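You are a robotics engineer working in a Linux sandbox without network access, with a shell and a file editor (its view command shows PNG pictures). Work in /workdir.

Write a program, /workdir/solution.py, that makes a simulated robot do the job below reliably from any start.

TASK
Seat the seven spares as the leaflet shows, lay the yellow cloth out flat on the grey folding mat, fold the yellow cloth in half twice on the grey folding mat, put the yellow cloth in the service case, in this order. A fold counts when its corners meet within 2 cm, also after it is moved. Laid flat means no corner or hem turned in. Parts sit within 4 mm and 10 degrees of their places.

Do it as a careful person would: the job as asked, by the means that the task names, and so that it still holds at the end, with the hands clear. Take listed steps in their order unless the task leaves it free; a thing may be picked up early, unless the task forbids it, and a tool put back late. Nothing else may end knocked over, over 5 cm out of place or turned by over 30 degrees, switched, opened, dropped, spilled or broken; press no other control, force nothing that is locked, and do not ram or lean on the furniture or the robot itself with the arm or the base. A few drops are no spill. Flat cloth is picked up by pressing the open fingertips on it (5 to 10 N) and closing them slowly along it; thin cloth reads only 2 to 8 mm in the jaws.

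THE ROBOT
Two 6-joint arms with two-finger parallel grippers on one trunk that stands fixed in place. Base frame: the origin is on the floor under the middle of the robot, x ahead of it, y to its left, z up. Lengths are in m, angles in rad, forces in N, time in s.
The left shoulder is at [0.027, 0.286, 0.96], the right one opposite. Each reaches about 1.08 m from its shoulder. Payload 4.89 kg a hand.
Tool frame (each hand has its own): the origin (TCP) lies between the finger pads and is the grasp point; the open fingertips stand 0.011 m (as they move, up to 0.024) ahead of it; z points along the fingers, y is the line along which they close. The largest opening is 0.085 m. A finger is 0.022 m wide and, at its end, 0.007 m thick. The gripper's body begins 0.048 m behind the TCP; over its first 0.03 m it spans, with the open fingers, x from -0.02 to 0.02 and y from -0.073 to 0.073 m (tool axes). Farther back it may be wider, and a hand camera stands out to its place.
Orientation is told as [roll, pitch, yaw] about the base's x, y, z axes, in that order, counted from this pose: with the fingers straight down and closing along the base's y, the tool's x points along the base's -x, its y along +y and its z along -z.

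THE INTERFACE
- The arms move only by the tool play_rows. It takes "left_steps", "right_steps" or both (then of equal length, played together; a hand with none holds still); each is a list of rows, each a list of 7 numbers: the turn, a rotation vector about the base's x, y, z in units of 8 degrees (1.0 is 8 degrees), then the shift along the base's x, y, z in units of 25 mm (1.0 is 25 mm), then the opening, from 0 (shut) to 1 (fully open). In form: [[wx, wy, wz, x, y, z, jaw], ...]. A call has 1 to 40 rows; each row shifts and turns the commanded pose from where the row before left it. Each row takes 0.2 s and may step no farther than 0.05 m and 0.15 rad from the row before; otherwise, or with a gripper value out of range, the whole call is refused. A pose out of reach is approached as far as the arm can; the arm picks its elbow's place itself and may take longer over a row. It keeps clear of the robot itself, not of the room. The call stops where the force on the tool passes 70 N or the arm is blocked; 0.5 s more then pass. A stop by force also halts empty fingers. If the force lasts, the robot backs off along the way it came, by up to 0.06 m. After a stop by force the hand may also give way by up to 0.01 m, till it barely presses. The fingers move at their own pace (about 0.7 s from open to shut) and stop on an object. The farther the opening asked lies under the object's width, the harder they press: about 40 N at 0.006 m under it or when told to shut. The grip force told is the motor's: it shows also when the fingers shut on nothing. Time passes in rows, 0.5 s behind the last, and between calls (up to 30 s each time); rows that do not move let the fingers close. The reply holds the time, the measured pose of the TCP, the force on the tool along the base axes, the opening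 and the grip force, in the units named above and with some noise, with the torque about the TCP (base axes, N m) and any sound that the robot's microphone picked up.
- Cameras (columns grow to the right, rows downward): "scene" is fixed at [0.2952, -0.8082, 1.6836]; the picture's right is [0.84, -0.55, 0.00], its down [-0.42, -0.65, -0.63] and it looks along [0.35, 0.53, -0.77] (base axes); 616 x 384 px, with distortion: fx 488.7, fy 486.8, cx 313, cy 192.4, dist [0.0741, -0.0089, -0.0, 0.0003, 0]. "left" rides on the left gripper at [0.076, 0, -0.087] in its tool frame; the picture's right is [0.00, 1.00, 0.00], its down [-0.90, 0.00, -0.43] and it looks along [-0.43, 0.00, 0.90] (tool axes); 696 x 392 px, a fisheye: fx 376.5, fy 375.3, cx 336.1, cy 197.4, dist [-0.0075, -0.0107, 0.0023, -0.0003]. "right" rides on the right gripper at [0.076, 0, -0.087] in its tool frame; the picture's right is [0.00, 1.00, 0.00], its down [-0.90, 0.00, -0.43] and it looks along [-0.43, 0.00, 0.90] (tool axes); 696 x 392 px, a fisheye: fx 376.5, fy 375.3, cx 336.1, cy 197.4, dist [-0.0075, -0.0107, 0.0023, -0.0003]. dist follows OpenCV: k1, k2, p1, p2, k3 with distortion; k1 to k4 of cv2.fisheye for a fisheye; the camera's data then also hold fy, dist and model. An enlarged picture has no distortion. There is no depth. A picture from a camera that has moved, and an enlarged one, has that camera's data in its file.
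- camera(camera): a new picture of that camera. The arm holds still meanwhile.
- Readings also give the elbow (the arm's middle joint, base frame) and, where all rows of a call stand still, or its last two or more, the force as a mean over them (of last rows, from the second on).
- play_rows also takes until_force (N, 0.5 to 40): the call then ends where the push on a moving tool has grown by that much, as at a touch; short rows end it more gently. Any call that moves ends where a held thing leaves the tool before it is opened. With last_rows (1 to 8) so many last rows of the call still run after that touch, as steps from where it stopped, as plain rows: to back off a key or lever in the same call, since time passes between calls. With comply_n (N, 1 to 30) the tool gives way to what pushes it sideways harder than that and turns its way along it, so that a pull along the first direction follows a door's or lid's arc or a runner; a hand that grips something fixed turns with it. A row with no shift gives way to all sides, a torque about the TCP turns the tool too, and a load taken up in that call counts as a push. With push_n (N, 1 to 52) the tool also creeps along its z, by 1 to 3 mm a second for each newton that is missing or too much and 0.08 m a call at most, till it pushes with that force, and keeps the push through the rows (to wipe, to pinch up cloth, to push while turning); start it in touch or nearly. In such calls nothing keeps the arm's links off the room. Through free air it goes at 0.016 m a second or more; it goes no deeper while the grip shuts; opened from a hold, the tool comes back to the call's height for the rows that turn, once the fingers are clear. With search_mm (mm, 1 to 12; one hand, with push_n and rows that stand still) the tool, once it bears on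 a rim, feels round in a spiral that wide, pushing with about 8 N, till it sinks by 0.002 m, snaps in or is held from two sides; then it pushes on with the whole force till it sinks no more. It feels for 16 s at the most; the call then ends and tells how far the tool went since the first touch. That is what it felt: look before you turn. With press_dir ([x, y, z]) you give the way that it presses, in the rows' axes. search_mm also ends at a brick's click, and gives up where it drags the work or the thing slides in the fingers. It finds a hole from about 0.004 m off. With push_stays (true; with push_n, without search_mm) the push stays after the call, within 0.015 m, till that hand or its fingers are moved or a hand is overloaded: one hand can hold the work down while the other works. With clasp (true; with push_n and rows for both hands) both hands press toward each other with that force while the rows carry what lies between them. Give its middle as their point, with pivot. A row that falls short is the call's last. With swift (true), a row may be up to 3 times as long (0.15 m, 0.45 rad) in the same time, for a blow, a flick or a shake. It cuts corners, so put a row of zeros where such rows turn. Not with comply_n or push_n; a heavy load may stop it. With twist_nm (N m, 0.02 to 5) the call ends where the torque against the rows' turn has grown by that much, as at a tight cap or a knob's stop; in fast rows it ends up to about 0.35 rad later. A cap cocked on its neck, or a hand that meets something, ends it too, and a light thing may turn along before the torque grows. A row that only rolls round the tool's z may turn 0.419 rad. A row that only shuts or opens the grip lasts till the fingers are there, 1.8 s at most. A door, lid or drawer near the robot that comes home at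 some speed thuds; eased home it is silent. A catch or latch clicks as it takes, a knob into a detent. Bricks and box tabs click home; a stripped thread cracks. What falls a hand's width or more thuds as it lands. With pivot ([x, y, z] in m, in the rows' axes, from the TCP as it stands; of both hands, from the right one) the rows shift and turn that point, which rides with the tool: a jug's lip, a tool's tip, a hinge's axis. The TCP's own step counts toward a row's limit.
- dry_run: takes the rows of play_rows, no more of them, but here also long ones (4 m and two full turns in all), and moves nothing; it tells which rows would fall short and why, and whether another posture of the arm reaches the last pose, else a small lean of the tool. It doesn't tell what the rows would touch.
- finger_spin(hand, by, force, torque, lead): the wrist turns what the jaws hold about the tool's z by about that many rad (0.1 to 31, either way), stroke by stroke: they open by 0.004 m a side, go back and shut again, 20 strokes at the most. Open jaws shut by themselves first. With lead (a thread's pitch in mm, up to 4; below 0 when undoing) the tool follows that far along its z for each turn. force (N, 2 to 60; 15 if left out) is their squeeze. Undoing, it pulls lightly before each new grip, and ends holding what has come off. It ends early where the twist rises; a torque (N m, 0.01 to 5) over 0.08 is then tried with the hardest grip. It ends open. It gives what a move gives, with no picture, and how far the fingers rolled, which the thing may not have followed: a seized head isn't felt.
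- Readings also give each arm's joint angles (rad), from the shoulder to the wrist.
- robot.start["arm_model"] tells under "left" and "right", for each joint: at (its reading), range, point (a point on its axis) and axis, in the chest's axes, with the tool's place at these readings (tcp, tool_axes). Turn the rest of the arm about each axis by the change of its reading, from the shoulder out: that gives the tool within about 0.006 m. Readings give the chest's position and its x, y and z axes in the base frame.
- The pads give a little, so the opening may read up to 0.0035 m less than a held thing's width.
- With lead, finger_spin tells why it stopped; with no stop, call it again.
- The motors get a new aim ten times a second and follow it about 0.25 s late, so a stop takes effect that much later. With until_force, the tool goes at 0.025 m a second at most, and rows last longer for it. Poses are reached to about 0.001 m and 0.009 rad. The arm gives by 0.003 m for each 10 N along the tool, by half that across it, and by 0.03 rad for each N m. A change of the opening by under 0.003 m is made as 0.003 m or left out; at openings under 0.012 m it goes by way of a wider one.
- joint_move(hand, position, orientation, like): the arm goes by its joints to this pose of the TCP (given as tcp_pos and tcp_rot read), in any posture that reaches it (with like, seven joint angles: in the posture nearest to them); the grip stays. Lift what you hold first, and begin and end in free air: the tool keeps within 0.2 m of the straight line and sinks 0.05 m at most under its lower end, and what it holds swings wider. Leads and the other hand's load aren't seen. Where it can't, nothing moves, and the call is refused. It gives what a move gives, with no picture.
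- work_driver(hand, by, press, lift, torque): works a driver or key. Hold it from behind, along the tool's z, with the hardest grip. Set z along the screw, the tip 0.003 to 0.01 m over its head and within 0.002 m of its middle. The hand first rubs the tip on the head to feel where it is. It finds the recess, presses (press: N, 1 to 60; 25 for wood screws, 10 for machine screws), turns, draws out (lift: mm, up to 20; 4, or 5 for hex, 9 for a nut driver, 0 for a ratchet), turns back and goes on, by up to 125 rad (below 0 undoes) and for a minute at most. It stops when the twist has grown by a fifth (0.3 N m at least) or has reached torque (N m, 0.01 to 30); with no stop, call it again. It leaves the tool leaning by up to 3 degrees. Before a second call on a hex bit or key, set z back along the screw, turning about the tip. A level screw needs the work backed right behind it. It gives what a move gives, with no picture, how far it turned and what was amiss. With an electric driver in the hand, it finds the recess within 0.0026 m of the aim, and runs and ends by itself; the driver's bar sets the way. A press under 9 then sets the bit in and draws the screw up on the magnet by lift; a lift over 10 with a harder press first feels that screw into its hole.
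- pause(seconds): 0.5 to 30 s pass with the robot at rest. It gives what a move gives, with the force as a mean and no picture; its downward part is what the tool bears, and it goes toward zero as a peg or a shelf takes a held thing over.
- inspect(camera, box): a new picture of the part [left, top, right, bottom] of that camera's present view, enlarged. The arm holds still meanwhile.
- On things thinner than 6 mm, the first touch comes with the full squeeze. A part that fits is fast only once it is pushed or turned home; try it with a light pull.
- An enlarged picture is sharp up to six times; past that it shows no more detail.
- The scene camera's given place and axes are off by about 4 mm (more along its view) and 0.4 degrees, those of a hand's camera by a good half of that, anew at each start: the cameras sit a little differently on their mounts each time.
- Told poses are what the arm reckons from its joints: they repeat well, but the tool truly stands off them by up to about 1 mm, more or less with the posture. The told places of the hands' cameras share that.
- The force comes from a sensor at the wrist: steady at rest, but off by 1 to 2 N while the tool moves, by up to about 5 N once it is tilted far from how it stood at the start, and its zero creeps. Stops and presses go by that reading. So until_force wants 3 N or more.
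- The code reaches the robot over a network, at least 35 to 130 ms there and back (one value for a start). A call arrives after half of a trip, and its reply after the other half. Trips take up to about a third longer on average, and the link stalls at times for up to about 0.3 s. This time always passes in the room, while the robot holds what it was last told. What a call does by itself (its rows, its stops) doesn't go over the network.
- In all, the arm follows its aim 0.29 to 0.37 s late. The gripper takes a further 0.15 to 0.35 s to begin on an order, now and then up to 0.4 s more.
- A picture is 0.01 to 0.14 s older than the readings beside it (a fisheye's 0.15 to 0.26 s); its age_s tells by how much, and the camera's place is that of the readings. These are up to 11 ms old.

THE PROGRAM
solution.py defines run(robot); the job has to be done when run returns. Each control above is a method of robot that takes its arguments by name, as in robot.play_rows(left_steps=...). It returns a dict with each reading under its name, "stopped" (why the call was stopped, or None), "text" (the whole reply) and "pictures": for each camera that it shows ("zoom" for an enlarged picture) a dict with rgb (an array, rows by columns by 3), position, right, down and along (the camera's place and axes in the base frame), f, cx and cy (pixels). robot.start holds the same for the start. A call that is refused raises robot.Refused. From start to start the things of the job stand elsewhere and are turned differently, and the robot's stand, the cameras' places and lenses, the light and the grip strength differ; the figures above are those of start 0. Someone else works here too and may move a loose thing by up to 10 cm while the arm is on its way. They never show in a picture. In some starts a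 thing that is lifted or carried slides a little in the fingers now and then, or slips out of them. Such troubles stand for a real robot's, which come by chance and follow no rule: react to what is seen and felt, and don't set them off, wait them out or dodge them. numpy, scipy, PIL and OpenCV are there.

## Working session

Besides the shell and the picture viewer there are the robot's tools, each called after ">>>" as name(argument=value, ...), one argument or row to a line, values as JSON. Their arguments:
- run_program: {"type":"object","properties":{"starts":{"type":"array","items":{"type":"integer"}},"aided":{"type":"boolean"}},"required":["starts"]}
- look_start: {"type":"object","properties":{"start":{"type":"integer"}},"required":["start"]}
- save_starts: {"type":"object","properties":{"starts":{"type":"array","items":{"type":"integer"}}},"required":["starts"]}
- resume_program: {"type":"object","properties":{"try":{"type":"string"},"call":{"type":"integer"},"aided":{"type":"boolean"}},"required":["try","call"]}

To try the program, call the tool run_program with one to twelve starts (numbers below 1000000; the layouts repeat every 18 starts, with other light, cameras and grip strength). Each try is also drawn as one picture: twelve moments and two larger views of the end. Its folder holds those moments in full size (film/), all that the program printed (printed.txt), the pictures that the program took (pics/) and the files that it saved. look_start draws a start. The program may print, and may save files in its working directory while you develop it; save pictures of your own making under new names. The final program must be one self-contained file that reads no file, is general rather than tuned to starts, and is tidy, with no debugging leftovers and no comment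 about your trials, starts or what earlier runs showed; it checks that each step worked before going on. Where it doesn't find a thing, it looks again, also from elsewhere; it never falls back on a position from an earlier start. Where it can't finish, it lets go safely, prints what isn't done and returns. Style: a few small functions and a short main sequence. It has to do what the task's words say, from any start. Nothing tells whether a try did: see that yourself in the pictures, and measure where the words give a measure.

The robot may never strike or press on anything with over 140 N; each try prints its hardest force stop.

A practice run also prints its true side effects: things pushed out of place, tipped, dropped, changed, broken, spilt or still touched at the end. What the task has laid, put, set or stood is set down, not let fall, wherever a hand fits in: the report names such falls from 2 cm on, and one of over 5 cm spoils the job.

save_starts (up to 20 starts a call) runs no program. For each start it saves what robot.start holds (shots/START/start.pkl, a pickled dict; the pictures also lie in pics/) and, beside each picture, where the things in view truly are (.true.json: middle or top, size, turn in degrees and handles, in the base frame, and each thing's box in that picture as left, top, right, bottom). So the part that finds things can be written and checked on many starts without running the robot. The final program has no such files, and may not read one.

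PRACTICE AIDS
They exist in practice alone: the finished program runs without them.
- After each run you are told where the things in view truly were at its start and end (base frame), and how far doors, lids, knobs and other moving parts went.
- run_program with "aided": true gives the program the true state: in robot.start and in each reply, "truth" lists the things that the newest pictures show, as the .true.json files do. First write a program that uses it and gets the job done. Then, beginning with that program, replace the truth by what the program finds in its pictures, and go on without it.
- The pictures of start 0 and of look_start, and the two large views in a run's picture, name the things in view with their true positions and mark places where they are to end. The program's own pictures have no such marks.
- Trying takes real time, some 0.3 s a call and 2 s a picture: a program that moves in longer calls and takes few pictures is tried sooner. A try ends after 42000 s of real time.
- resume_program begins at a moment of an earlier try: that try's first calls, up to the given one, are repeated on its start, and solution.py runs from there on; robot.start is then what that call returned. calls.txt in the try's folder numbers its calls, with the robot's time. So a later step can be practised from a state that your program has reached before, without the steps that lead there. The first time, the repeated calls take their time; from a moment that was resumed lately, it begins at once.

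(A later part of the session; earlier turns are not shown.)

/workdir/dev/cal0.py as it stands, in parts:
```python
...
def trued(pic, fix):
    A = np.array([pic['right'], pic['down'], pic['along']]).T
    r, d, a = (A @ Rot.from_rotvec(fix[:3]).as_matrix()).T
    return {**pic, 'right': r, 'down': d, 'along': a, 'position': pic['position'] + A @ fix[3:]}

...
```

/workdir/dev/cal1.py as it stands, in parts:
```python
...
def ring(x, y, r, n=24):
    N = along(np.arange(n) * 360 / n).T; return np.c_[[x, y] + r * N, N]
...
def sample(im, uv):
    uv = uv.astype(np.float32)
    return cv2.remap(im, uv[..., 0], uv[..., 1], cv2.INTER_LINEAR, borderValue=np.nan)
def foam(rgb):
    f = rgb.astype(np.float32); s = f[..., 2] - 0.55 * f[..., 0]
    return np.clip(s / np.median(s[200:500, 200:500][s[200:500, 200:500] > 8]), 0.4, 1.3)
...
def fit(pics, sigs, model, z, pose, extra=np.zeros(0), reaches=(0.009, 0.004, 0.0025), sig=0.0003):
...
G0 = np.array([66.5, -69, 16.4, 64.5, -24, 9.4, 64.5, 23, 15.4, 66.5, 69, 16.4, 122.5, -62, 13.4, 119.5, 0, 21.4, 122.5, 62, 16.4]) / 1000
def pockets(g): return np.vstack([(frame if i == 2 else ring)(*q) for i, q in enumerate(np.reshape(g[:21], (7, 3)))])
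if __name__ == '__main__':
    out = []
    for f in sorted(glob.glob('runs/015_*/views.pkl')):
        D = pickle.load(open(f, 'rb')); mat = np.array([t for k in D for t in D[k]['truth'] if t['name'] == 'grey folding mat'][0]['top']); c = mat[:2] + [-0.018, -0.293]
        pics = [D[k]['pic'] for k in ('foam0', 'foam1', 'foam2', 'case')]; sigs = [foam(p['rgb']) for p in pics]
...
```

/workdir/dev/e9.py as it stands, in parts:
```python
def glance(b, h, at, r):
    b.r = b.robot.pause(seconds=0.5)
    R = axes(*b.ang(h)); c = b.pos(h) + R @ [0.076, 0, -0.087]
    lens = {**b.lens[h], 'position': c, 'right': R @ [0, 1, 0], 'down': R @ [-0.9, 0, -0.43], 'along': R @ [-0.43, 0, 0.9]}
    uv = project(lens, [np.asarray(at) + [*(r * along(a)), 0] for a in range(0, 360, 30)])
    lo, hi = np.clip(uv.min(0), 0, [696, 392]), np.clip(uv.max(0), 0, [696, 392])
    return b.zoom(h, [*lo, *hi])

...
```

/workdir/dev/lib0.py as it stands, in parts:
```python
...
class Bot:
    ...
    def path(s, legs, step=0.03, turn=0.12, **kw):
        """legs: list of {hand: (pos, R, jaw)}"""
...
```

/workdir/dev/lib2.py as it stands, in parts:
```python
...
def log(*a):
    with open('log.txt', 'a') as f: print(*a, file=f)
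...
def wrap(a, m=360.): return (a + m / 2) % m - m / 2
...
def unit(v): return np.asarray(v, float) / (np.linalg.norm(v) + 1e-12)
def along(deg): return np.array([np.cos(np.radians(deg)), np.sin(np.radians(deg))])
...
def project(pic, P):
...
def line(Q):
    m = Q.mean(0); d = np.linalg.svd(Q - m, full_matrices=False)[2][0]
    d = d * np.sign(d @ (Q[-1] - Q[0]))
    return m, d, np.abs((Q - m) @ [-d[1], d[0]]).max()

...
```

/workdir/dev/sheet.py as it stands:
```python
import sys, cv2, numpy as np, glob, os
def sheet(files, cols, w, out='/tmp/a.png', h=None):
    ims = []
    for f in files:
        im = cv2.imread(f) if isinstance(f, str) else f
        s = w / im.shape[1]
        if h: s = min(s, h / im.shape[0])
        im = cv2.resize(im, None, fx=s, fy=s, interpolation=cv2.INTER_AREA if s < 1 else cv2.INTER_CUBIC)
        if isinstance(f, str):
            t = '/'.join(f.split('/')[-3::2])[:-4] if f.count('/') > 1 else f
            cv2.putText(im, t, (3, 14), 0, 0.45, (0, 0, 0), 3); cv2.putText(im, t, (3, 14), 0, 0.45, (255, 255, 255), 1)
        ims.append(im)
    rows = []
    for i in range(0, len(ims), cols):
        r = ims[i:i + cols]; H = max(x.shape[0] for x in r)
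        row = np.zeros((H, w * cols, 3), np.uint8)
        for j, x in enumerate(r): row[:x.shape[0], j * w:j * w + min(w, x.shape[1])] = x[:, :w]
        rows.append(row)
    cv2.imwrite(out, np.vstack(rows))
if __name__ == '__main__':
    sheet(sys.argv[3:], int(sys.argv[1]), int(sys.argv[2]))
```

View /tmp/a.png

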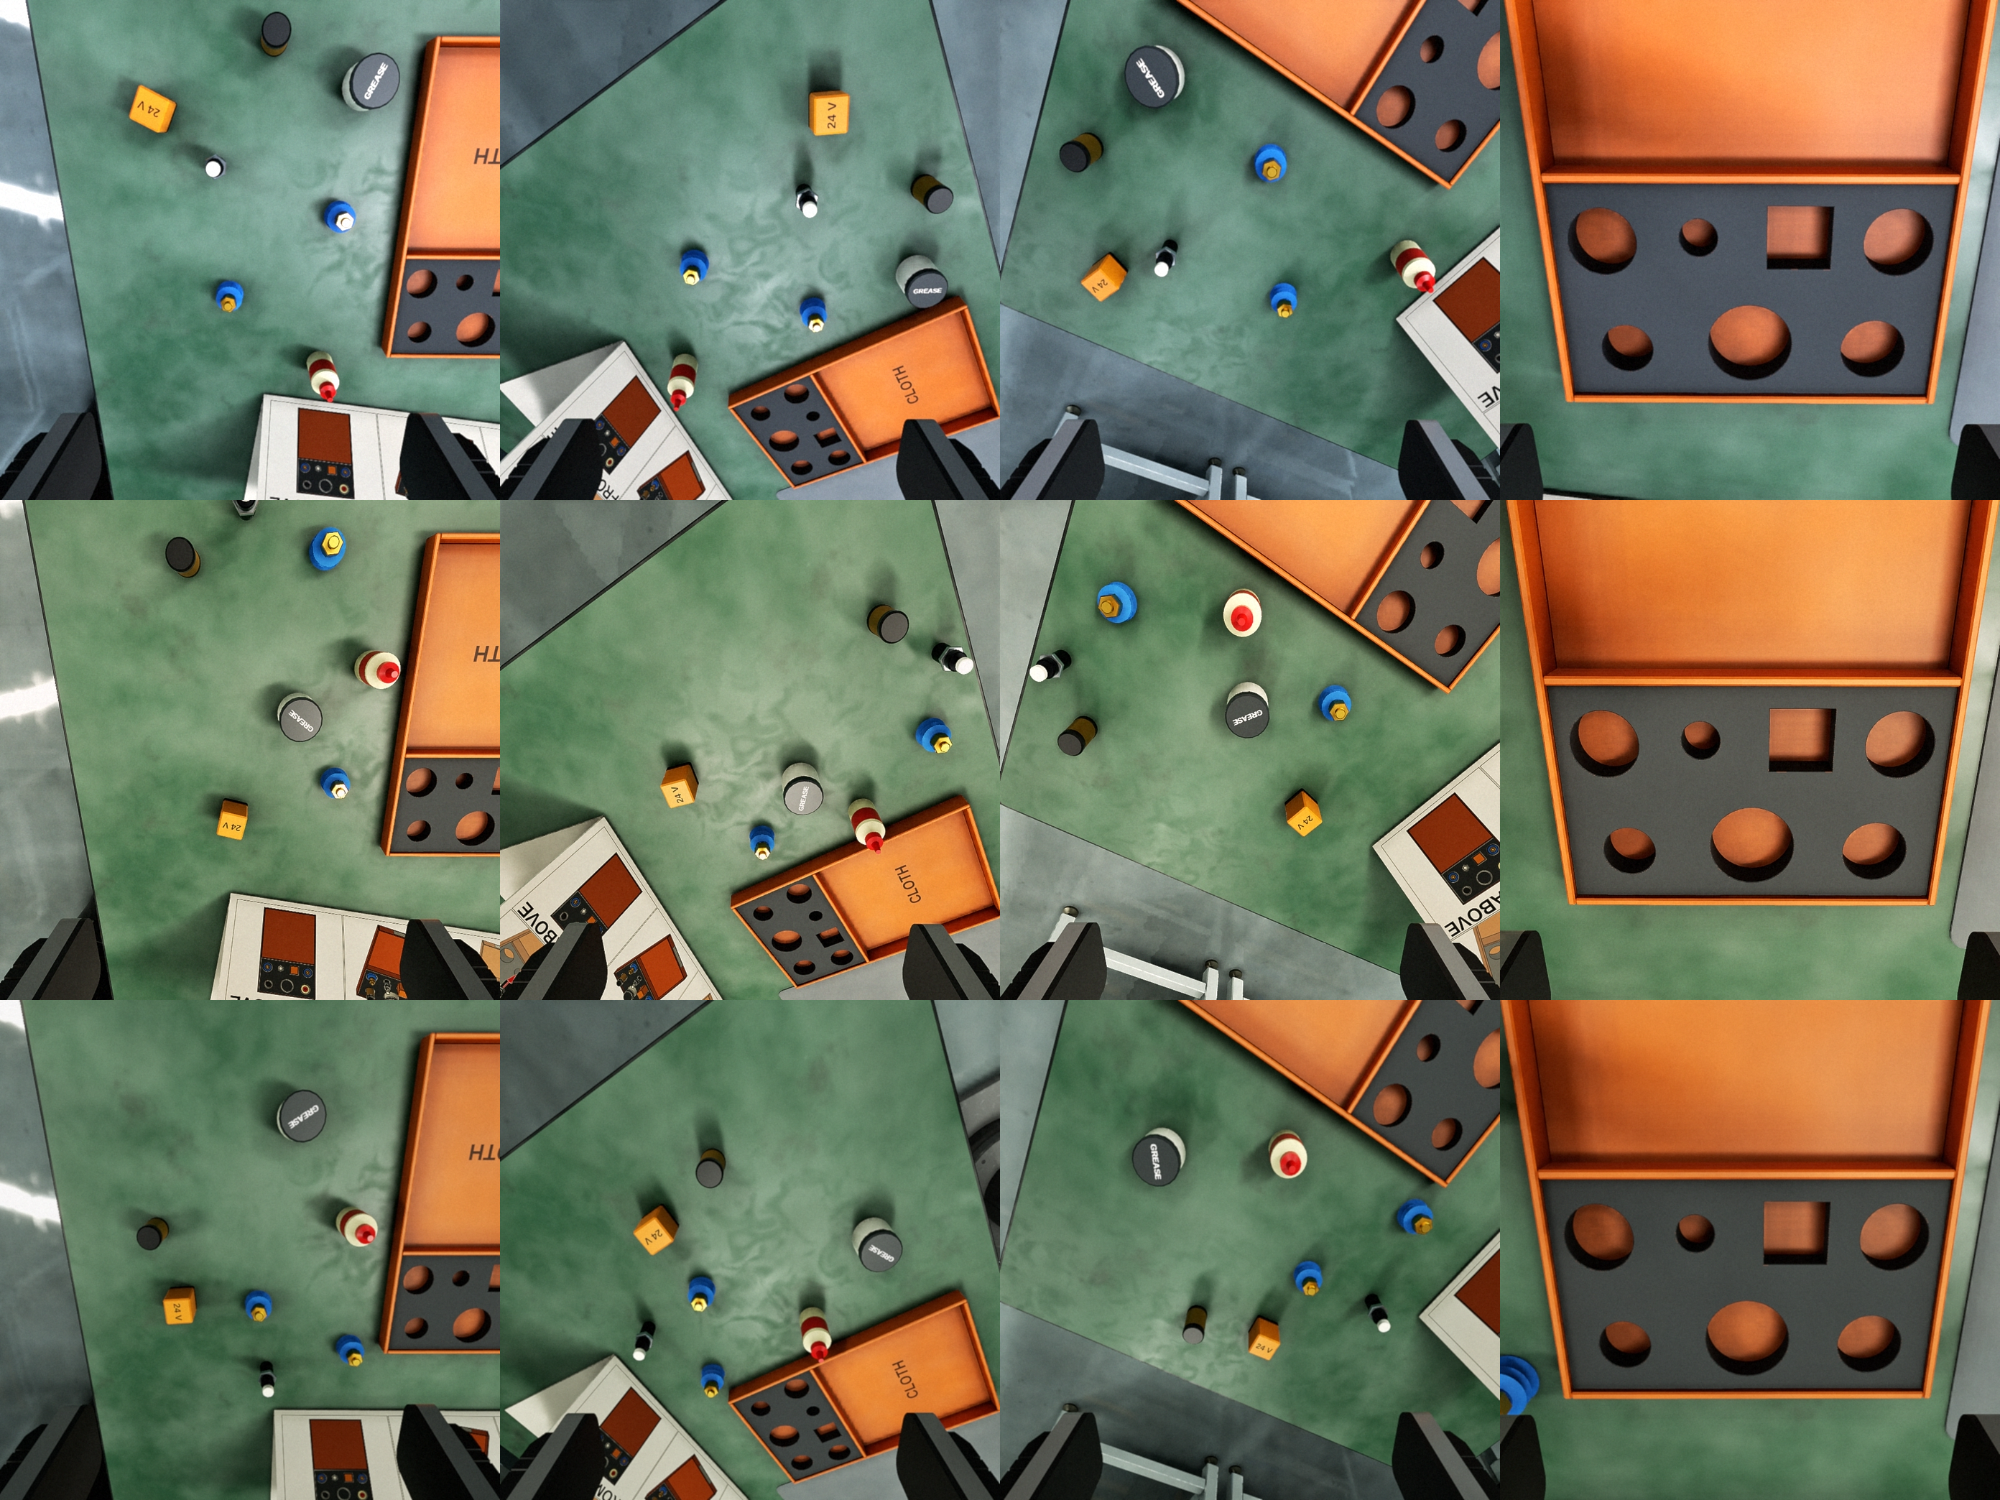

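```bash
cd /workdir; cat > dev/prof.py <<'E'
import sys, glob; sys.path.insert(0, 'dev')
from cal1 import *
def calib(D):
    mat = np.array([t for k in D for t in D[k]['truth'] if t['name'] == 'grey folding mat'][0]['top']); c = mat[:2] + [-0.018, -0.293]
    pics = [D[k]['pic'] for k in ('foam0', 'foam1', 'foam2', 'case')]; sigs = [foam(p['rgb']) for p in pics]
    return fit(pics, sigs, lambda g: pockets(G0), lambda g: 0.759, [*c, 0])[0]
if __name__ == '__main__':
    rows = []
    for f in sorted(glob.glob('runs/015_*/views.pkl')):
        D = pickle.load(open(f, 'rb'))
        if 'side0' not in D: continue
        x = calib(D); ims = {}
        for i in range(7):
            if 'side%d' % i not in D: continue
            d = D['side%d' % i]; pic = trued(d['pic'], x[3:9]); c = np.array(d['part']['centre']); c[2] = 0.74
            v = unit(np.r_[(c - pic['position'])[:2], 0]); s = np.array([v[1], -v[0], 0])
            Z, S = np.meshgrid(np.arange(95, -20, -0.2), np.arange(-28, 28, 0.2), indexing='ij')
            uv = project(pic, c + (S[..., None] * s + Z[..., None] * [0, 0, 1]) / 1000).astype(np.float32)
            im = cv2.remap(pic['rgb'], uv[..., 0], uv[..., 1], cv2.INTER_LINEAR)[..., ::-1].copy()
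            for z in range(0, 95, 10): cv2.line(im, (0, (95 - z) * 5), (30, (95 - z) * 5), (255, 255, 255), 1); cv2.putText(im, str(z), (0, (95 - z) * 5 - 2), 0, 0.4, (255, 255, 255), 1)
            for r in range(-25, 26, 5): cv2.line(im, (140 + r * 5, 560), (140 + r * 5, 575), (255, 255, 255), 1)
            ims[d['part']['name'] + str(i)] = im
        rows.append(np.hstack([ims[k] for k in sorted(ims)] + [im * 0] * (7 - len(ims)))); print(f)
    cv2.imwrite('/tmp/a.png', np.vstack(rows[:2]))
E
python3 dev/prof.py
```

```text
runs/015_start17/views.pkl
runs/015_start2/views.pkl
```

View /tmp/a.png

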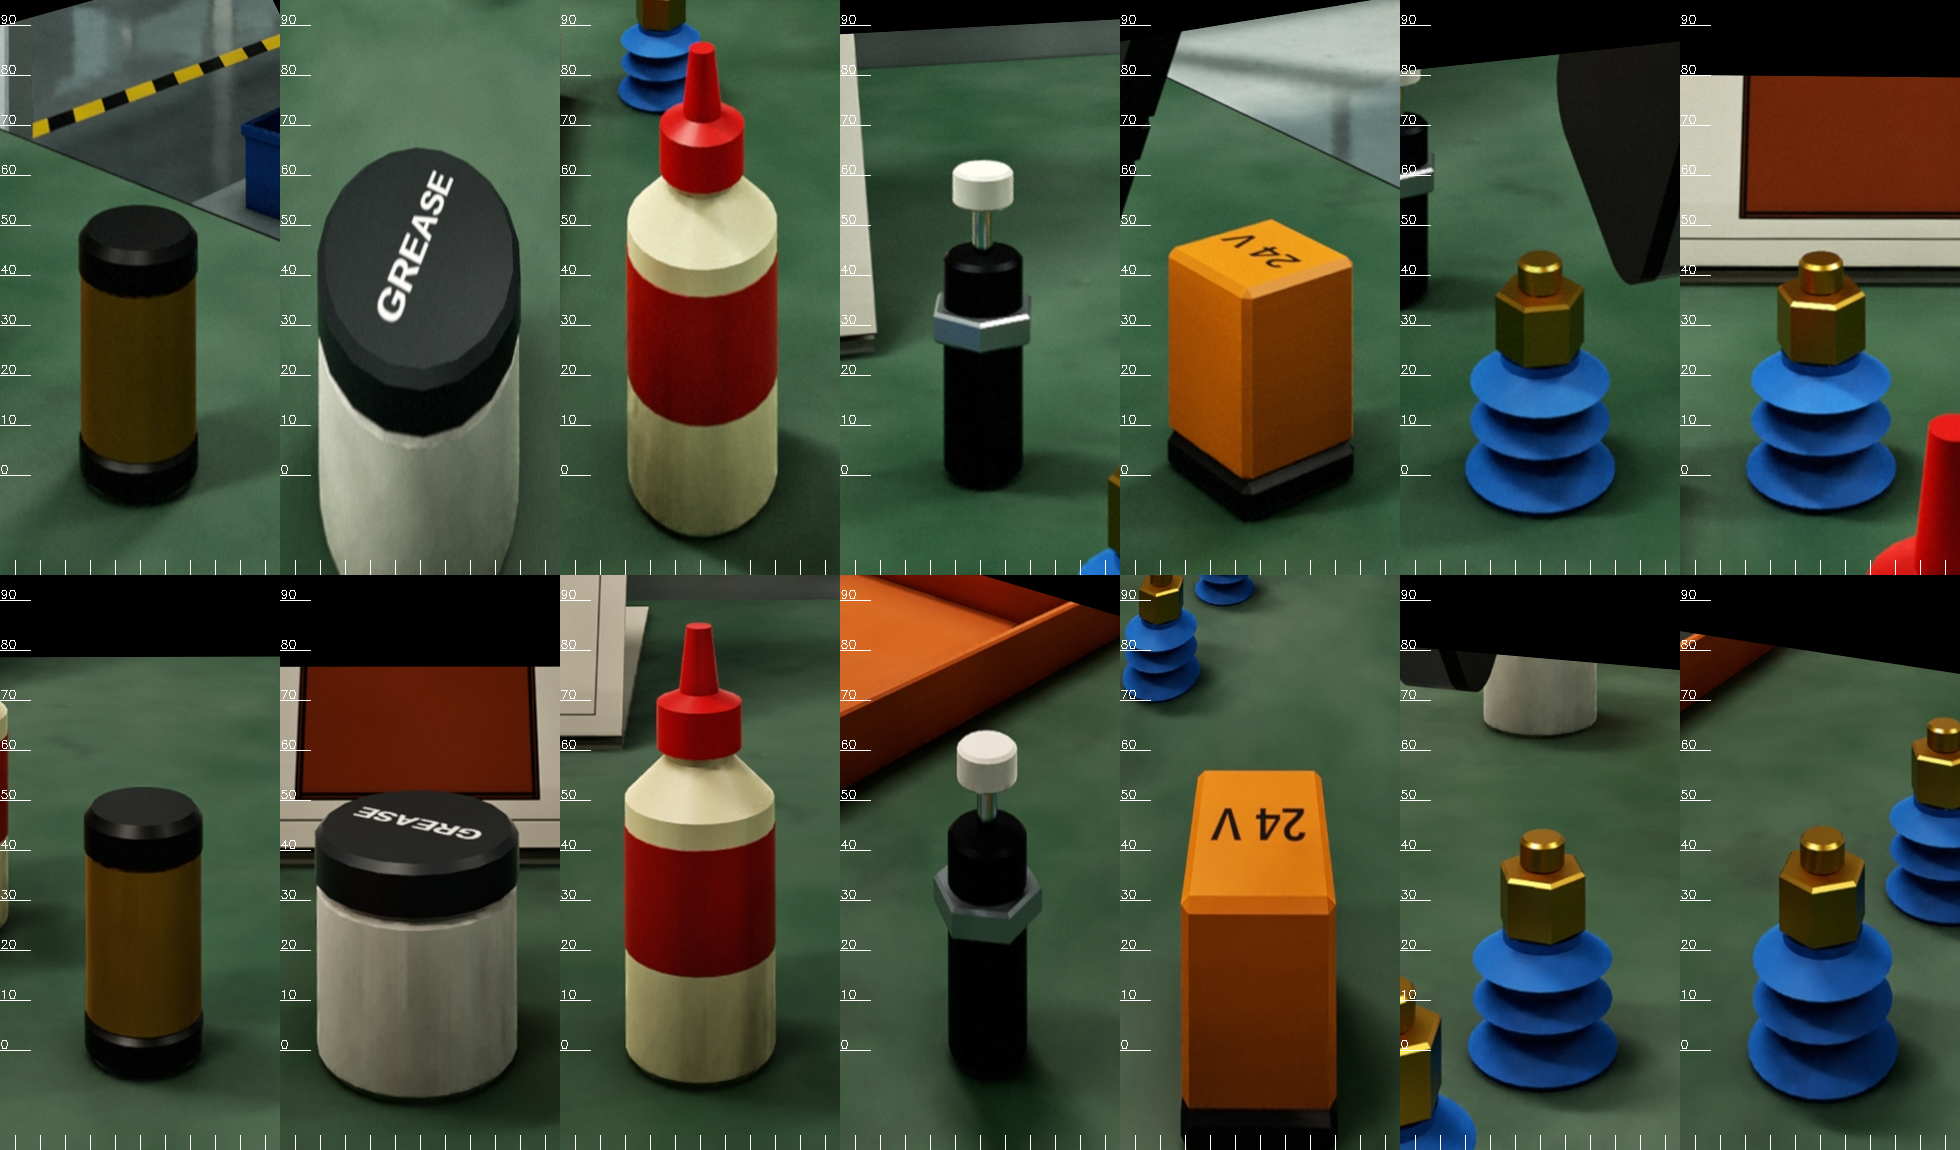

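```bash
cd /workdir; python3 - <<'E'
import sys; sys.path.insert(0,'dev')
from lib2 import *
import glob, json
ims=[]
for s in (2,17):
    D=pickle.load(open('runs/015_start%d/views.pkl'%s,'rb'))
    ims.append(cv2.resize(D['case']['pic']['rgb'][...,::-1],(500,500)))
print(glob.glob('runs/00[2-4]*/*.*')[:30]); print(glob.glob('pics/*')[:20])
for s in range(18):
    T=json.load(open(glob.glob('shots/%d/pics/*scene.true.json'%s)[0])); T=T['things'] if isinstance(T,dict) else T
    c=[t for t in T if t['name']=='service case'][0]['centre']; lf=[t for t in T if t['name']=='leaflet']
    print(s,c[:2],'leaf',(np.array(lf[0]['centre'][:2])-c[:2]).round(3) if lf else None, lf[0]['yaw'] if lf else None, ' '.join('%s(%d,%d)'%(t['name'][:3],(t['centre'][0]-c[0])*1000,(t['centre'][1]-c[1])*1000) for t in T if 'size' in t and 'centre' in t and t['size'][0]<0.05))
E
```

```text
['runs/004_start12/calls.txt', 'runs/004_start12/solution.py', 'runs/004_start12/printed.txt', 'runs/004_start12/film.png', 'runs/003_start12/calls.txt', 'runs/003_start12/solution.py', 'runs/003_start12/printed.txt', 'runs/003_start12/film.png', 'runs/002_start12/calls.txt', 'runs/002_start12/solution.py', 'runs/002_start12/printed.txt', 'runs/002_start12/film.png']
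[]Traceback (most recent call last):
  File "<stdin>", line 11, in <module>
IndexError: list index out of range
```

```bash
cd /workdir; ls shots/0 shots/0/* pics runs/002_start12/pics runs/003_start12/pics | head -60; python3 - <<'E'
import sys; sys.path.insert(0,'dev')
from lib2 import *
import glob, json
for s in range(18):
    T=[]
    for f in glob.glob('shots/%d/**/*.true.json'%s, recursive=True):
        t=json.load(open(f)); T+= t['things'] if isinstance(t,dict) else t
    T=list({t['name']+str(t.get('centre')):t for t in T}.values())
    c=[t for t in T if t['name']=='service case']
    if not c: print(s,'no case'); continue
    c=c[0]['centre']; lf=[t for t in T if t['name']=='leaflet']
    print(s,c[:2],'leaf',(np.array(lf[0]['centre'][:2])-c[:2]).round(3) if lf else None, lf[0]['yaw'] if lf else None, ' '.join('%s(%d,%d)'%(t['name'][:3],(t['centre'][0]-c[0])*1000,(t['centre'][1]-c[1])*1000) for t in T if 'size' in t and 'centre' in t and t['size'][0]<0.05))
E
```

```text
shots/0/start.pkl

pics:

runs/002_start12/pics:
000_left.json
000_left.png
000_right.json
000_right.png
000_scene.json
000_scene.png
001_zoom.json
001_zoom.png
002_zoom.json
002_zoom.png
003_zoom.json
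003_zoom.png
004_zoom.json
004_zoom.png
005_zoom.json
005_zoom.png
006_right.json
006_right.png
008_zoom.json
008_zoom.png

runs/003_start12/pics:
000_left.json
000_left.png
000_right.json
000_right.png
000_scene.json
000_scene.png
002_left.json
002_left.png
003_zoom.json
003_zoom.png
004_zoom.json
004_zoom.png

shots/0:
pics
start.pkl

shots/0/pics:
000_left.json
000_left.png
000_left.true.json
000_right.json
000_right.png
000_right.true.json
000_scene.json
000_scene.png
000_scene.true.json
0 no case
1 [0.77, -0.15] leaf None None oil(169,-168) gre(-117,-148) fil(-151,-232) spa(-95,-338) sho(-49,-284) suc(84,-275) suc(-1,-161)
2 [0.62, -0.15] leaf None None oil(100,-257) gre(192,-156) fil(46,-304) spa(-157,-275) sho(-133,-187) suc(-5,-218) suc(-67,-212)
3 [0.77, -0.2] leaf None None oil(127,-166) gre(31,-246) fil(52,-165) spa(-94,-189) sho(108,-319) suc(-95,-319) suc(204,-163)
4 [0.72, -0.3] leaf None None oil(-133,-182) gre(172,-168) fil(65,-181) spa(73,-347) sho(15,-257) suc(-51,-172) suc(-62,-366)
5 [0.67, -0.2] leaf [0.315 0.052] -90.0 oil(74,-152) gre(-113,-267) fil(-47,-158) spa(49,-218) sho(-14,-248) suc(142,-182) suc(17,-146)
6 no case
7 no case
8 no case
9 [0.67, -0.25] leaf [0.326 0.076] -104.0 oil(-74,-167) gre(56,-326) fil(-135,-210) spa(100,-134) sho(18,-133) suc(156,-187) suc(-129,-155)
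10 [0.67, -0.25] leaf None None oil(93,-258) gre(37,-156) fil(191,-25) spa(-164,-176) sho(-8,-229) suc(-141,-246) suc(42,-349)
11 [0.67, -0.25] leaf None None oil(133,-181) gre(-133,-207) fil(141,-232) spa(56,-221) sho(-21,-355) suc(80,-316) suc(-5,-275)
12 [0.72, -0.25] leaf None None oil(164,-261) gre(-143,-229) fil(-132,-165) spa(14,-145) sho(76,-290) suc(-90,-305) suc(227,-123)
13 [0.72, -0.1] leaf None None oil(-90,-201) gre(37,-345) fil(217,-55) spa(127,-206) sho(-27,-302) suc(201,-141) suc(50,-197)
14 [0.67, -0.1] leaf None None oil(69,-281) gre(101,-196) fil(230,-145) spa(25,-183) sho(-88,-179) suc(-142,-193) suc(-139,-350)
15 no case
16 [0.77, -0.2] leaf None None oil(-16,-231) gre(53,-180) fil(-133,-133) spa(-77,-130) sho(75,-265) suc(-113,-226) suc(178,-162)
17 [0.47, -0.15] leaf [ 0.34  -0.009] -91.0 oil(7,-144) gre(-88,-203) fil(15,-346) spa(92,-323) sho(180,-229) suc(97,-240) suc(153,-131)
```

```bash
cd /workdir; python3 dev/sheet.py 3 640 runs/002_start12/pics/00[1-58]_zoom.png
```

```text
(no output)
```

View /tmp/a.png

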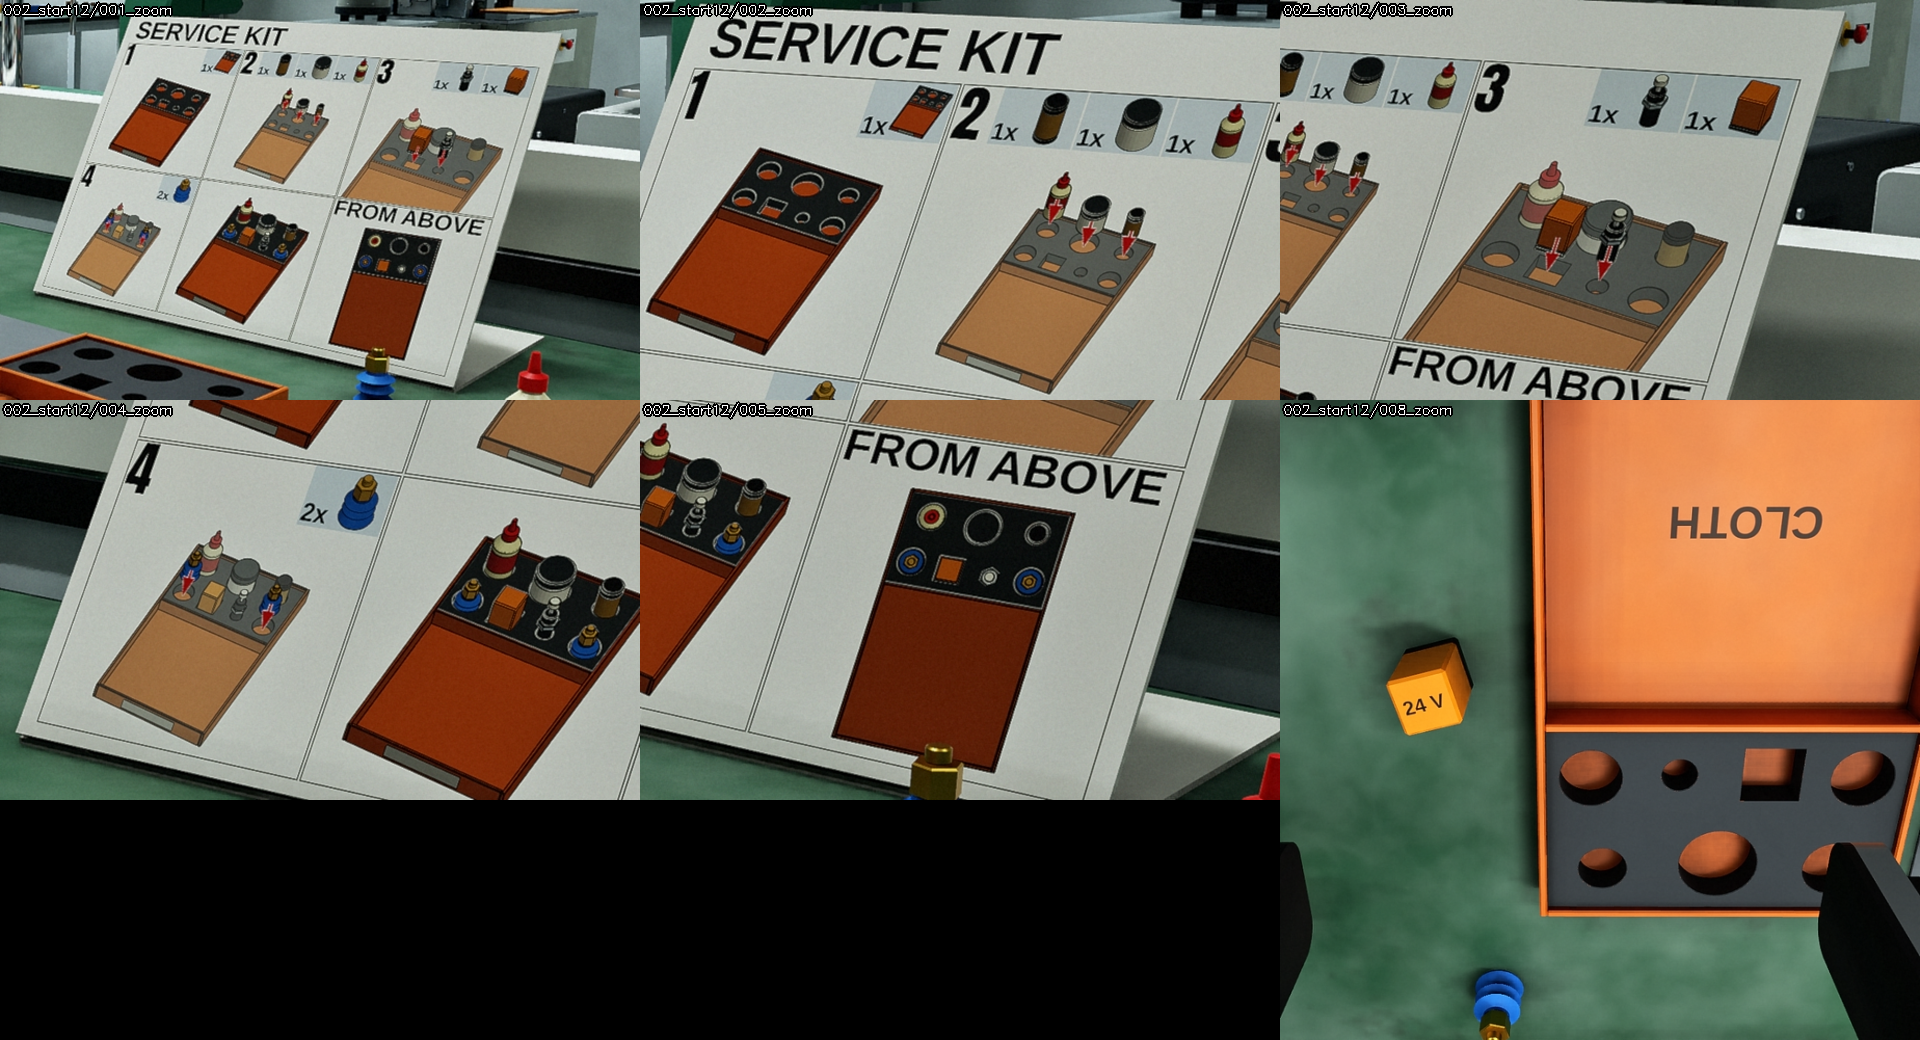

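```bash
cd /workdir; cat > dev/col.py <<'E'
import sys, glob; sys.path.insert(0, 'dev')
from prof import *
MK = {'oil bottle': [('red', 72, 3), ('cream', 54, 12.5)], 'grease pot': [('lid', 45, 17)], 'filter cartridge': [('black', 49, 6)], 'spare relay': [('orange', 44, 10)], 'shock absorber': [('white', 61, 2.5)], 'suction cup': [('blue', 21, 12), ('brass', 40, 3)]}
S = {}
for f in sorted(glob.glob('runs/015_*/views.pkl')):
    D = pickle.load(open(f, 'rb')); x = calib(D)
    for k in D:
        if k[:2] not in ('sp', 'pa'): continue
        pic = trued(D[k]['pic'], x[3:9]); im = cv2.GaussianBlur(pic['rgb'].astype(np.float32), (0, 0), 0.8)
        for t in D[k]['truth']:
            for nm, z, r in MK.get(t['name'], []) + ([('table', 0, 35)] if t['name'] in MK else []):
                P = ring(*t['centre'][:2], r / 1000, 12)[:, :2]
                c = sample(im, project(pic, np.c_[P, np.full(12, 0.74 + z / 1000)])[None])[0]
                if not np.isnan(c).any(): S.setdefault(nm, []).append(np.median(c, 0))
        if k == 'sp1':
            c = [t for t in D[k]['truth'] if t['name'] == 'service case'][0]['centre']
            for nm, o, z in [('case', (-0.1, -0.05), 0.744), ('foam', (0.095, -0.035), 0.759)]:
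                S.setdefault(nm, []).append(sample(im, project(pic, [[[c[0] + o[0], c[1] + o[1], z]]]))[0, 0])
for k, v in S.items():
    v = np.array(v); v = v[~np.isnan(v).any(1)]; l = np.log(v + 12)
    F = np.c_[l[:, 0] - l[:, 1], l[:, 2] - l[:, 1], v.max(1)]
    print('%-7s %3d' % (k, len(v)), ' | '.join(str(np.percentile(F[:, j], [1, 10, 50, 90, 99]).round(2)) for j in range(3)))
E
python3 dev/col.py
```

```text
Traceback (most recent call last):
  File "/workdir/dev/col.py", line 16, in <module>
    c = [t for t in D[k]['truth'] if t['name'] == 'service case'][0]['centre']
        ~~~~~~~~~~~~~~~~~~~~~~~~~~~~~~~~~~~~~~~~~~~~~~~~~~~~~~~~~^^^
IndexError: list index out of range
```

```bash
cd /workdir; sed -i "s/c = \[t for t in D\[k\]\['truth'\] if t\['name'\] == 'service case'\]\[0\]\['centre'\]/c = x/" dev/col.py; python3 dev/col.py
```

```text
red      28 [1.51 1.65 2.04 2.29 2.3 ] | [-0.24 -0.16 -0.11  0.01  0.06] | [109.78 136.83 154.38 205.7  237.45]
cream    28 [-0.03 -0.    0.03  0.07  0.09] | [-0.27 -0.25 -0.19 -0.13 -0.11] | [193.13 197.04 216.71 244.64 252.09]
table   193 [-0.39 -0.33 -0.24 -0.14 -0.09] | [-0.36 -0.3  -0.23 -0.13 -0.05] | [ 74.97  87.85 112.57 142.88 162.34]
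lid      28 [-0.14 -0.11 -0.07 -0.01  0.02] | [-0.11 -0.08 -0.04  0.06  0.1 ] | [ 43.39  51.88  75.54 111.35 161.97]
black    28 [-0.08 -0.06 -0.02  0.04  0.05] | [-0.1  -0.1  -0.07  0.06  0.08] | [ 20.73  22.97  40.54 102.05 117.89]
orange   28 [0.15 0.23 0.34 0.48 0.5 ] | [-1.3  -1.26 -1.09 -0.57 -0.45] | [203.04 217.33 239.03 253.56 254.63]
white    27 [-0.05 -0.04  0.    0.04  0.06] | [-0.08 -0.07 -0.04  0.    0.01] | [200.2  219.2  248.83 254.47 254.88]
blue     56 [-1.11 -1.05 -0.94 -0.77 -0.63] | [0.18 0.31 0.45 0.55 0.58] | [128.84 150.44 179.53 201.99 228.6 ]
brass    56 [-0.01  0.05  0.2   0.34  0.34] | [-1.41 -1.3  -1.04 -0.29 -0.1 ] | [ 82.38 135.32 197.76 237.21 247.89]
case      7 [0.47 0.48 0.52 0.62 0.63] | [-0.78 -0.78 -0.75 -0.66 -0.6 ] | [204.52 207.94 213.4  243.97 249.24]
foam      7 [-0.1  -0.08 -0.06  0.01  0.01] | [-0.06 -0.05 -0.03  0.06  0.11] | [53.69 56.95 65.47 86.   90.55]
```

```bash
cd /workdir; cat > dev/see.py <<'E'
import numpy as np, cv2
from scipy.optimize import least_squares
from scipy.spatial.transform import Rotation as Rot
from lib2 import along, unit, wrap, heading, project, unproject
TABLE = 0.74

def turned(points, degrees):
    c, s = along(degrees)
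    return np.asarray(points, float) @ np.array([[c, s], [-s, c]])

def trued(pic, fix):
    frame = np.array([pic['right'], pic['down'], pic['along']]).T
    right, down, ahead = (frame @ Rot.from_rotvec(fix[:3]).as_matrix()).T
    return {**pic, 'right': right, 'down': down, 'along': ahead, 'position': pic['position'] + frame @ fix[3:]}

def plan(pic, z, mid, half, px):
    """The picture as a map of the plane at height z: rows along x, columns along y, NaN where unseen."""
    steps = np.arange(-round(half / px), round(half / px) + 1) * px
    x, y = np.meshgrid(mid[0] + steps, mid[1] + steps, indexing='ij')
    uv = project(pic, np.dstack([x, y, np.full_like(x, z)])).astype(np.float32)
    return cv2.remap(pic['rgb'].astype(np.float32), uv[..., 0], uv[..., 1], cv2.INTER_LINEAR, borderValue=(np.nan,) * 3)

def blur(image, sigma): return cv2.GaussianBlur(image, (0, 0), sigma)

def paint(image, name):
    red, green, blue = np.moveaxis(np.log(image + 12), -1, 0)
    a, b = red - green, blue - green
    margins = {'green': (-0.05 - a, -0.04 - b, a + 0.7), 'red': (a - 1.1,), 'blue': (-0.5 - a, b - 0.05),
               'orange': (a - 0.08, 1 - a, -0.35 - b), 'brown': (a - 0.05, -0.25 - b),
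               'pale': (0.18 - abs(a), b + 0.45, green - 5.1), 'grey': (0.2 - abs(a), 0.2 - abs(b), (a + b) / 2 + 0.13),
               'dark': (0.2 - abs(a), 0.2 - abs(b), (a + b) / 2 + 0.13, 5.2 - green)}[name]
    return np.nan_to_num(np.clip(0.5 + 12 * np.min(margins, 0), 0, 1))

def edges(image):
    """Edge directions as complex numbers of twice their angle, about 1 long on a clear edge."""
    dx, dy = np.nan_to_num(np.gradient(blur(np.log(image + 25), 1), axis=(0, 1)))
    field = ((dx + 1j * dy) ** 2).sum(-1)
    return field / (2.5 * blur(abs(field), 3) + 0.002)

def circle(r, x=0, y=0):
    out = along(np.arange(0, 360, 7.5)).T
    return np.c_[[x, y] + r * out, out] / [1000, 1000, 1, 1]

def stroke(a, b):
    dx, dy = unit(np.subtract(b, a))
    return np.c_[np.linspace(a, b, 14)[1:-1] / 1000, np.tile([dy, -dx], (12, 1))]

def box(dx, dy, x=0, y=0):
    c = np.array([[dx, dy], [-dx, dy], [-dx, -dy], [dx, -dy]]) + [x, y]
    return np.vstack([stroke(a, b) for a, b in zip(c, np.roll(c, -1, 0))])

def match(pics, marks, mid, reach, px, turns=(0,)):
    """Scores for every turn and place near mid. A mark is (mm over the table, outline, cue, weight)."""
    pad = int(max(np.hypot(*shape[:, :2].T).max() for _, shape, _, _ in marks) / px) + 2
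    n = round(reach / px)
    score, seen = np.zeros((2, len(turns), 2 * n + 1, 2 * n + 1))
    for pic in pics:
        images = {z: plan(pic, TABLE + z / 1000, mid, (n + pad) * px, px) for z in {m[0] for m in marks}}
        for z, shape, cue, weight in marks:
            field = edges(images[z]) if cue == 'edge' else paint(images[z], cue)
            for k, turn in enumerate(turns):
                normals = (turned(shape[:, 2:], turn) @ [1, -1j]) ** 2 if cue == 'edge' else np.ones(len(shape))
                for (i, j), normal in zip(np.rint(turned(shape[:, :2], turn) / px).astype(int) + pad, normals):
                    score[k] += weight / len(shape) * (field[i:i + 2 * n + 1, j:j + 2 * n + 1] * normal).real
        seen += ~np.isnan(images[z][pad:-pad, pad:-pad, 0])
    return score / np.maximum(seen, 0.6 * len(pics)) / sum(max(m[3], 0) for m in marks)

def locate(pics, marks, mid, reach, px, turns=(0,)):
    score = match(pics, marks, mid, reach, px, turns)
    k, i, j = np.unravel_index(score.argmax(), score.shape)
    return score.max(), np.r_[mid[:2] + (np.array([i, j]) - round(reach / px)) * px, turns[k]]

LOOKS = {
    'filter': [(47, circle(12), 'edge', 2), (49, circle(7), 'dark', 1), (25, circle(9), 'green', -1), (49, circle(17), 'dark', -0.7), (49, circle(4), 'pale', -1)],
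    'grease': [(43, circle(20), 'edge', 2), (45, circle(16), 'grey', 1), (20, circle(16), 'green', -1), (45, circle(16), 'pale', -0.5)],
    'oil': [(50, circle(15), 'edge', 1), (69, circle(8.4), 'edge', 1), (70, circle(6), 'red', 1), (53, circle(12.5), 'pale', 0.6), (20, circle(11), 'green', -1)],
    'shock': [(60, circle(6), 'edge', 2), (61, circle(3.5), 'pale', 1), (61, circle(9), 'pale', -1), (20, circle(5), 'green', -1), (20, circle(6), 'brown', -1), (20, circle(6), 'blue', -1)],
    'relay': [(43, box(13.4, 13.4), 'edge', 2), (44, box(10, 10), 'orange', 1), (22, circle(10), 'green', -1), (30, circle(28), 'orange', -1)],
    'cup': [(19, circle(14), 'edge', 1), (43, circle(4.3), 'edge', 0.5), (19, circle(12), 'blue', 1.2), (37, circle(5), 'blue', -0.6), (37, circle(5), 'green', -1)]}
E
cat > dev/t1.py <<'E'
import sys, glob, time; sys.path.insert(0, 'dev')
import pickle
from prof import calib
from see import *
np.set_printoptions(precision=2, suppress=True, linewidth=200)
NM = {'oil bottle': 'oil', 'grease pot': 'grease', 'filter cartridge': 'filter', 'spare relay': 'relay', 'shock absorber': 'shock', 'suction cup': 'cup'}
for f in sorted(glob.glob('runs/015_*/views.pkl')):
    D = pickle.load(open(f, 'rb')); x = calib(D); t0 = time.time()
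    tr = list({str(t['centre']): t for k in D for t in D[k]['truth'] if t['name'] in NM}.values())
    pics = [trued(D[k]['pic'], x[3:9]) for k in ('sp0', 'sp1', 'sp2')]; mid = x[:2] + [0.03, -0.2]; out = []
    for name, marks in LOOKS.items():
        S = match(pics, marks, mid, 0.3, 0.001, range(0, 90, 15) if name == 'relay' else (0,)).max(0)
        for t in [t for t in tr if NM[t['name']] == name]:
            i, j = np.rint((np.array(t['centre'][:2]) - mid) / 0.001).astype(int) + 300
            out.append('%s %.2f' % (name[:3], S[i - 4:i + 5, j - 4:j + 5].max())); S[i - 20:i + 20, j - 20:j + 20] = 0
        out[-1] += '/%.2f' % S.max()
    print(f[9:16], ' '.join(out), '%.1fs' % (time.time() - t0)); out = []
    for i in range(7):
        if 'part%d' % i not in D: continue
        d = D['part%d' % i]; t = d['part']; name = NM[t['name']]
        s, p = locate([trued(d['pic'], x[3:9])], LOOKS[name], np.array(t['centre'][:2]), 0.01, 0.00025, np.arange(0, 90, 1.5) if name == 'relay' else (0,))
        out.append('%s %.2f (%.1f %.1f%s)' % (name[:3], s, *((p[:2] - t['centre'][:2]) * 1000), ' %d' % wrap(p[2] - t['yaw'], 90) if name == 'relay' else ''))
    print('       ', ' '.join(sorted(out)))
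E
python3 dev/t1.py
```

```text
start1/ fil 0.77/0.35 gre 0.76/0.43 oil 0.54/0.25 sho 0.75/0.23 rel 0.74/0.34 cup 0.48 cup 0.53/0.21 3.8s
        cup 0.75 (0.2 2.0) cup 0.76 (0.5 1.7) fil 0.93 (0.5 2.5) gre 0.65 (1.5 2.2) oil 0.74 (1.0 1.0) rel 0.72 (1.2 3.0 0) sho 0.82 (1.0 1.5)
start11 fil 0.74/0.32 gre 0.57/0.40 oil 0.60/0.23 sho 0.66/0.23 rel 0.93/0.37 cup 0.58 cup 0.61/0.18 3.5s
        cup 0.74 (-0.2 0.0) cup 0.77 (-0.5 0.5) fil 0.83 (-0.5 0.2) gre 0.56 (0.2 0.0) oil 0.78 (0.5 0.2) rel 0.74 (-0.5 1.0 0) sho 0.70 (-2.0 0.5)
start14 fil 0.62/0.35 gre 0.62/0.44 oil 0.61/0.21 sho 0.77/0.31 rel 0.89/0.40 cup 0.54 cup 0.57/0.19 3.8s
        cup 0.72 (0.5 0.0) cup 0.73 (0.8 -0.2) fil 0.85 (0.8 -0.3) gre 0.62 (1.2 0.5) oil 0.74 (1.5 0.2) rel 0.72 (0.5 -0.5 0) sho 0.78 (0.5 0.5)
start17 fil 0.79/0.33 gre 0.62/0.38 oil 0.71/0.24 sho 0.64/0.25 rel 0.78/0.46 cup 0.58 cup 0.58/0.20 4.0s
        cup 0.71 (1.0 0.2) cup 0.78 (1.0 -0.2) fil 0.87 (0.7 -0.5) gre 0.52 (2.0 -0.7) oil 0.77 (1.7 0.0) rel 0.72 (0.5 -1.2 1) sho 0.69 (1.5 -1.0)
start2/ fil 0.79/0.35 gre 0.67/0.45 oil 0.66/0.24 sho 0.77/0.24 rel 0.83/0.33 cup 0.58 cup 0.58/0.21 3.7s
        cup 0.77 (0.5 0.2) cup 0.79 (0.8 0.2) fil 1.01 (1.0 0.0) gre 0.60 (1.0 1.0) oil 0.82 (1.2 0.7) rel 0.74 (-0.2 0.2 0) sho 0.77 (1.0 0.0)
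start4/ fil 0.79/0.37 gre 0.68/0.44 oil 0.79/0.23 sho 0.72/0.29 rel 0.73/0.34 cup 0.58 cup 0.58/0.18 3.7s
        cup 0.73 (0.8 -1.5) cup 0.74 (1.5 -1.2) fil 0.98 (1.2 -0.7) gre 0.61 (3.0 -0.7) oil 0.84 (1.8 -0.7) rel 0.75 (1.8 -2.2 0) sho 0.71 (1.8 -1.2)
start6/ fil 0.92/0.35 gre 0.68/0.46 oil 0.79/0.24 sho 0.30/0.26 rel 0.92/0.38 cup 0.61 cup 0.62/0.22 4.3s
        cup 0.76 (0.2 0.0) cup 0.80 (-0.2 -0.5) fil 0.94 (-0.8 0.5) gre 0.59 (-2.2 -0.2) oil 0.83 (0.2 -0.7) rel 0.79 (-1.0 -0.8 0) sho 0.74 (-0.5 0.0)
```

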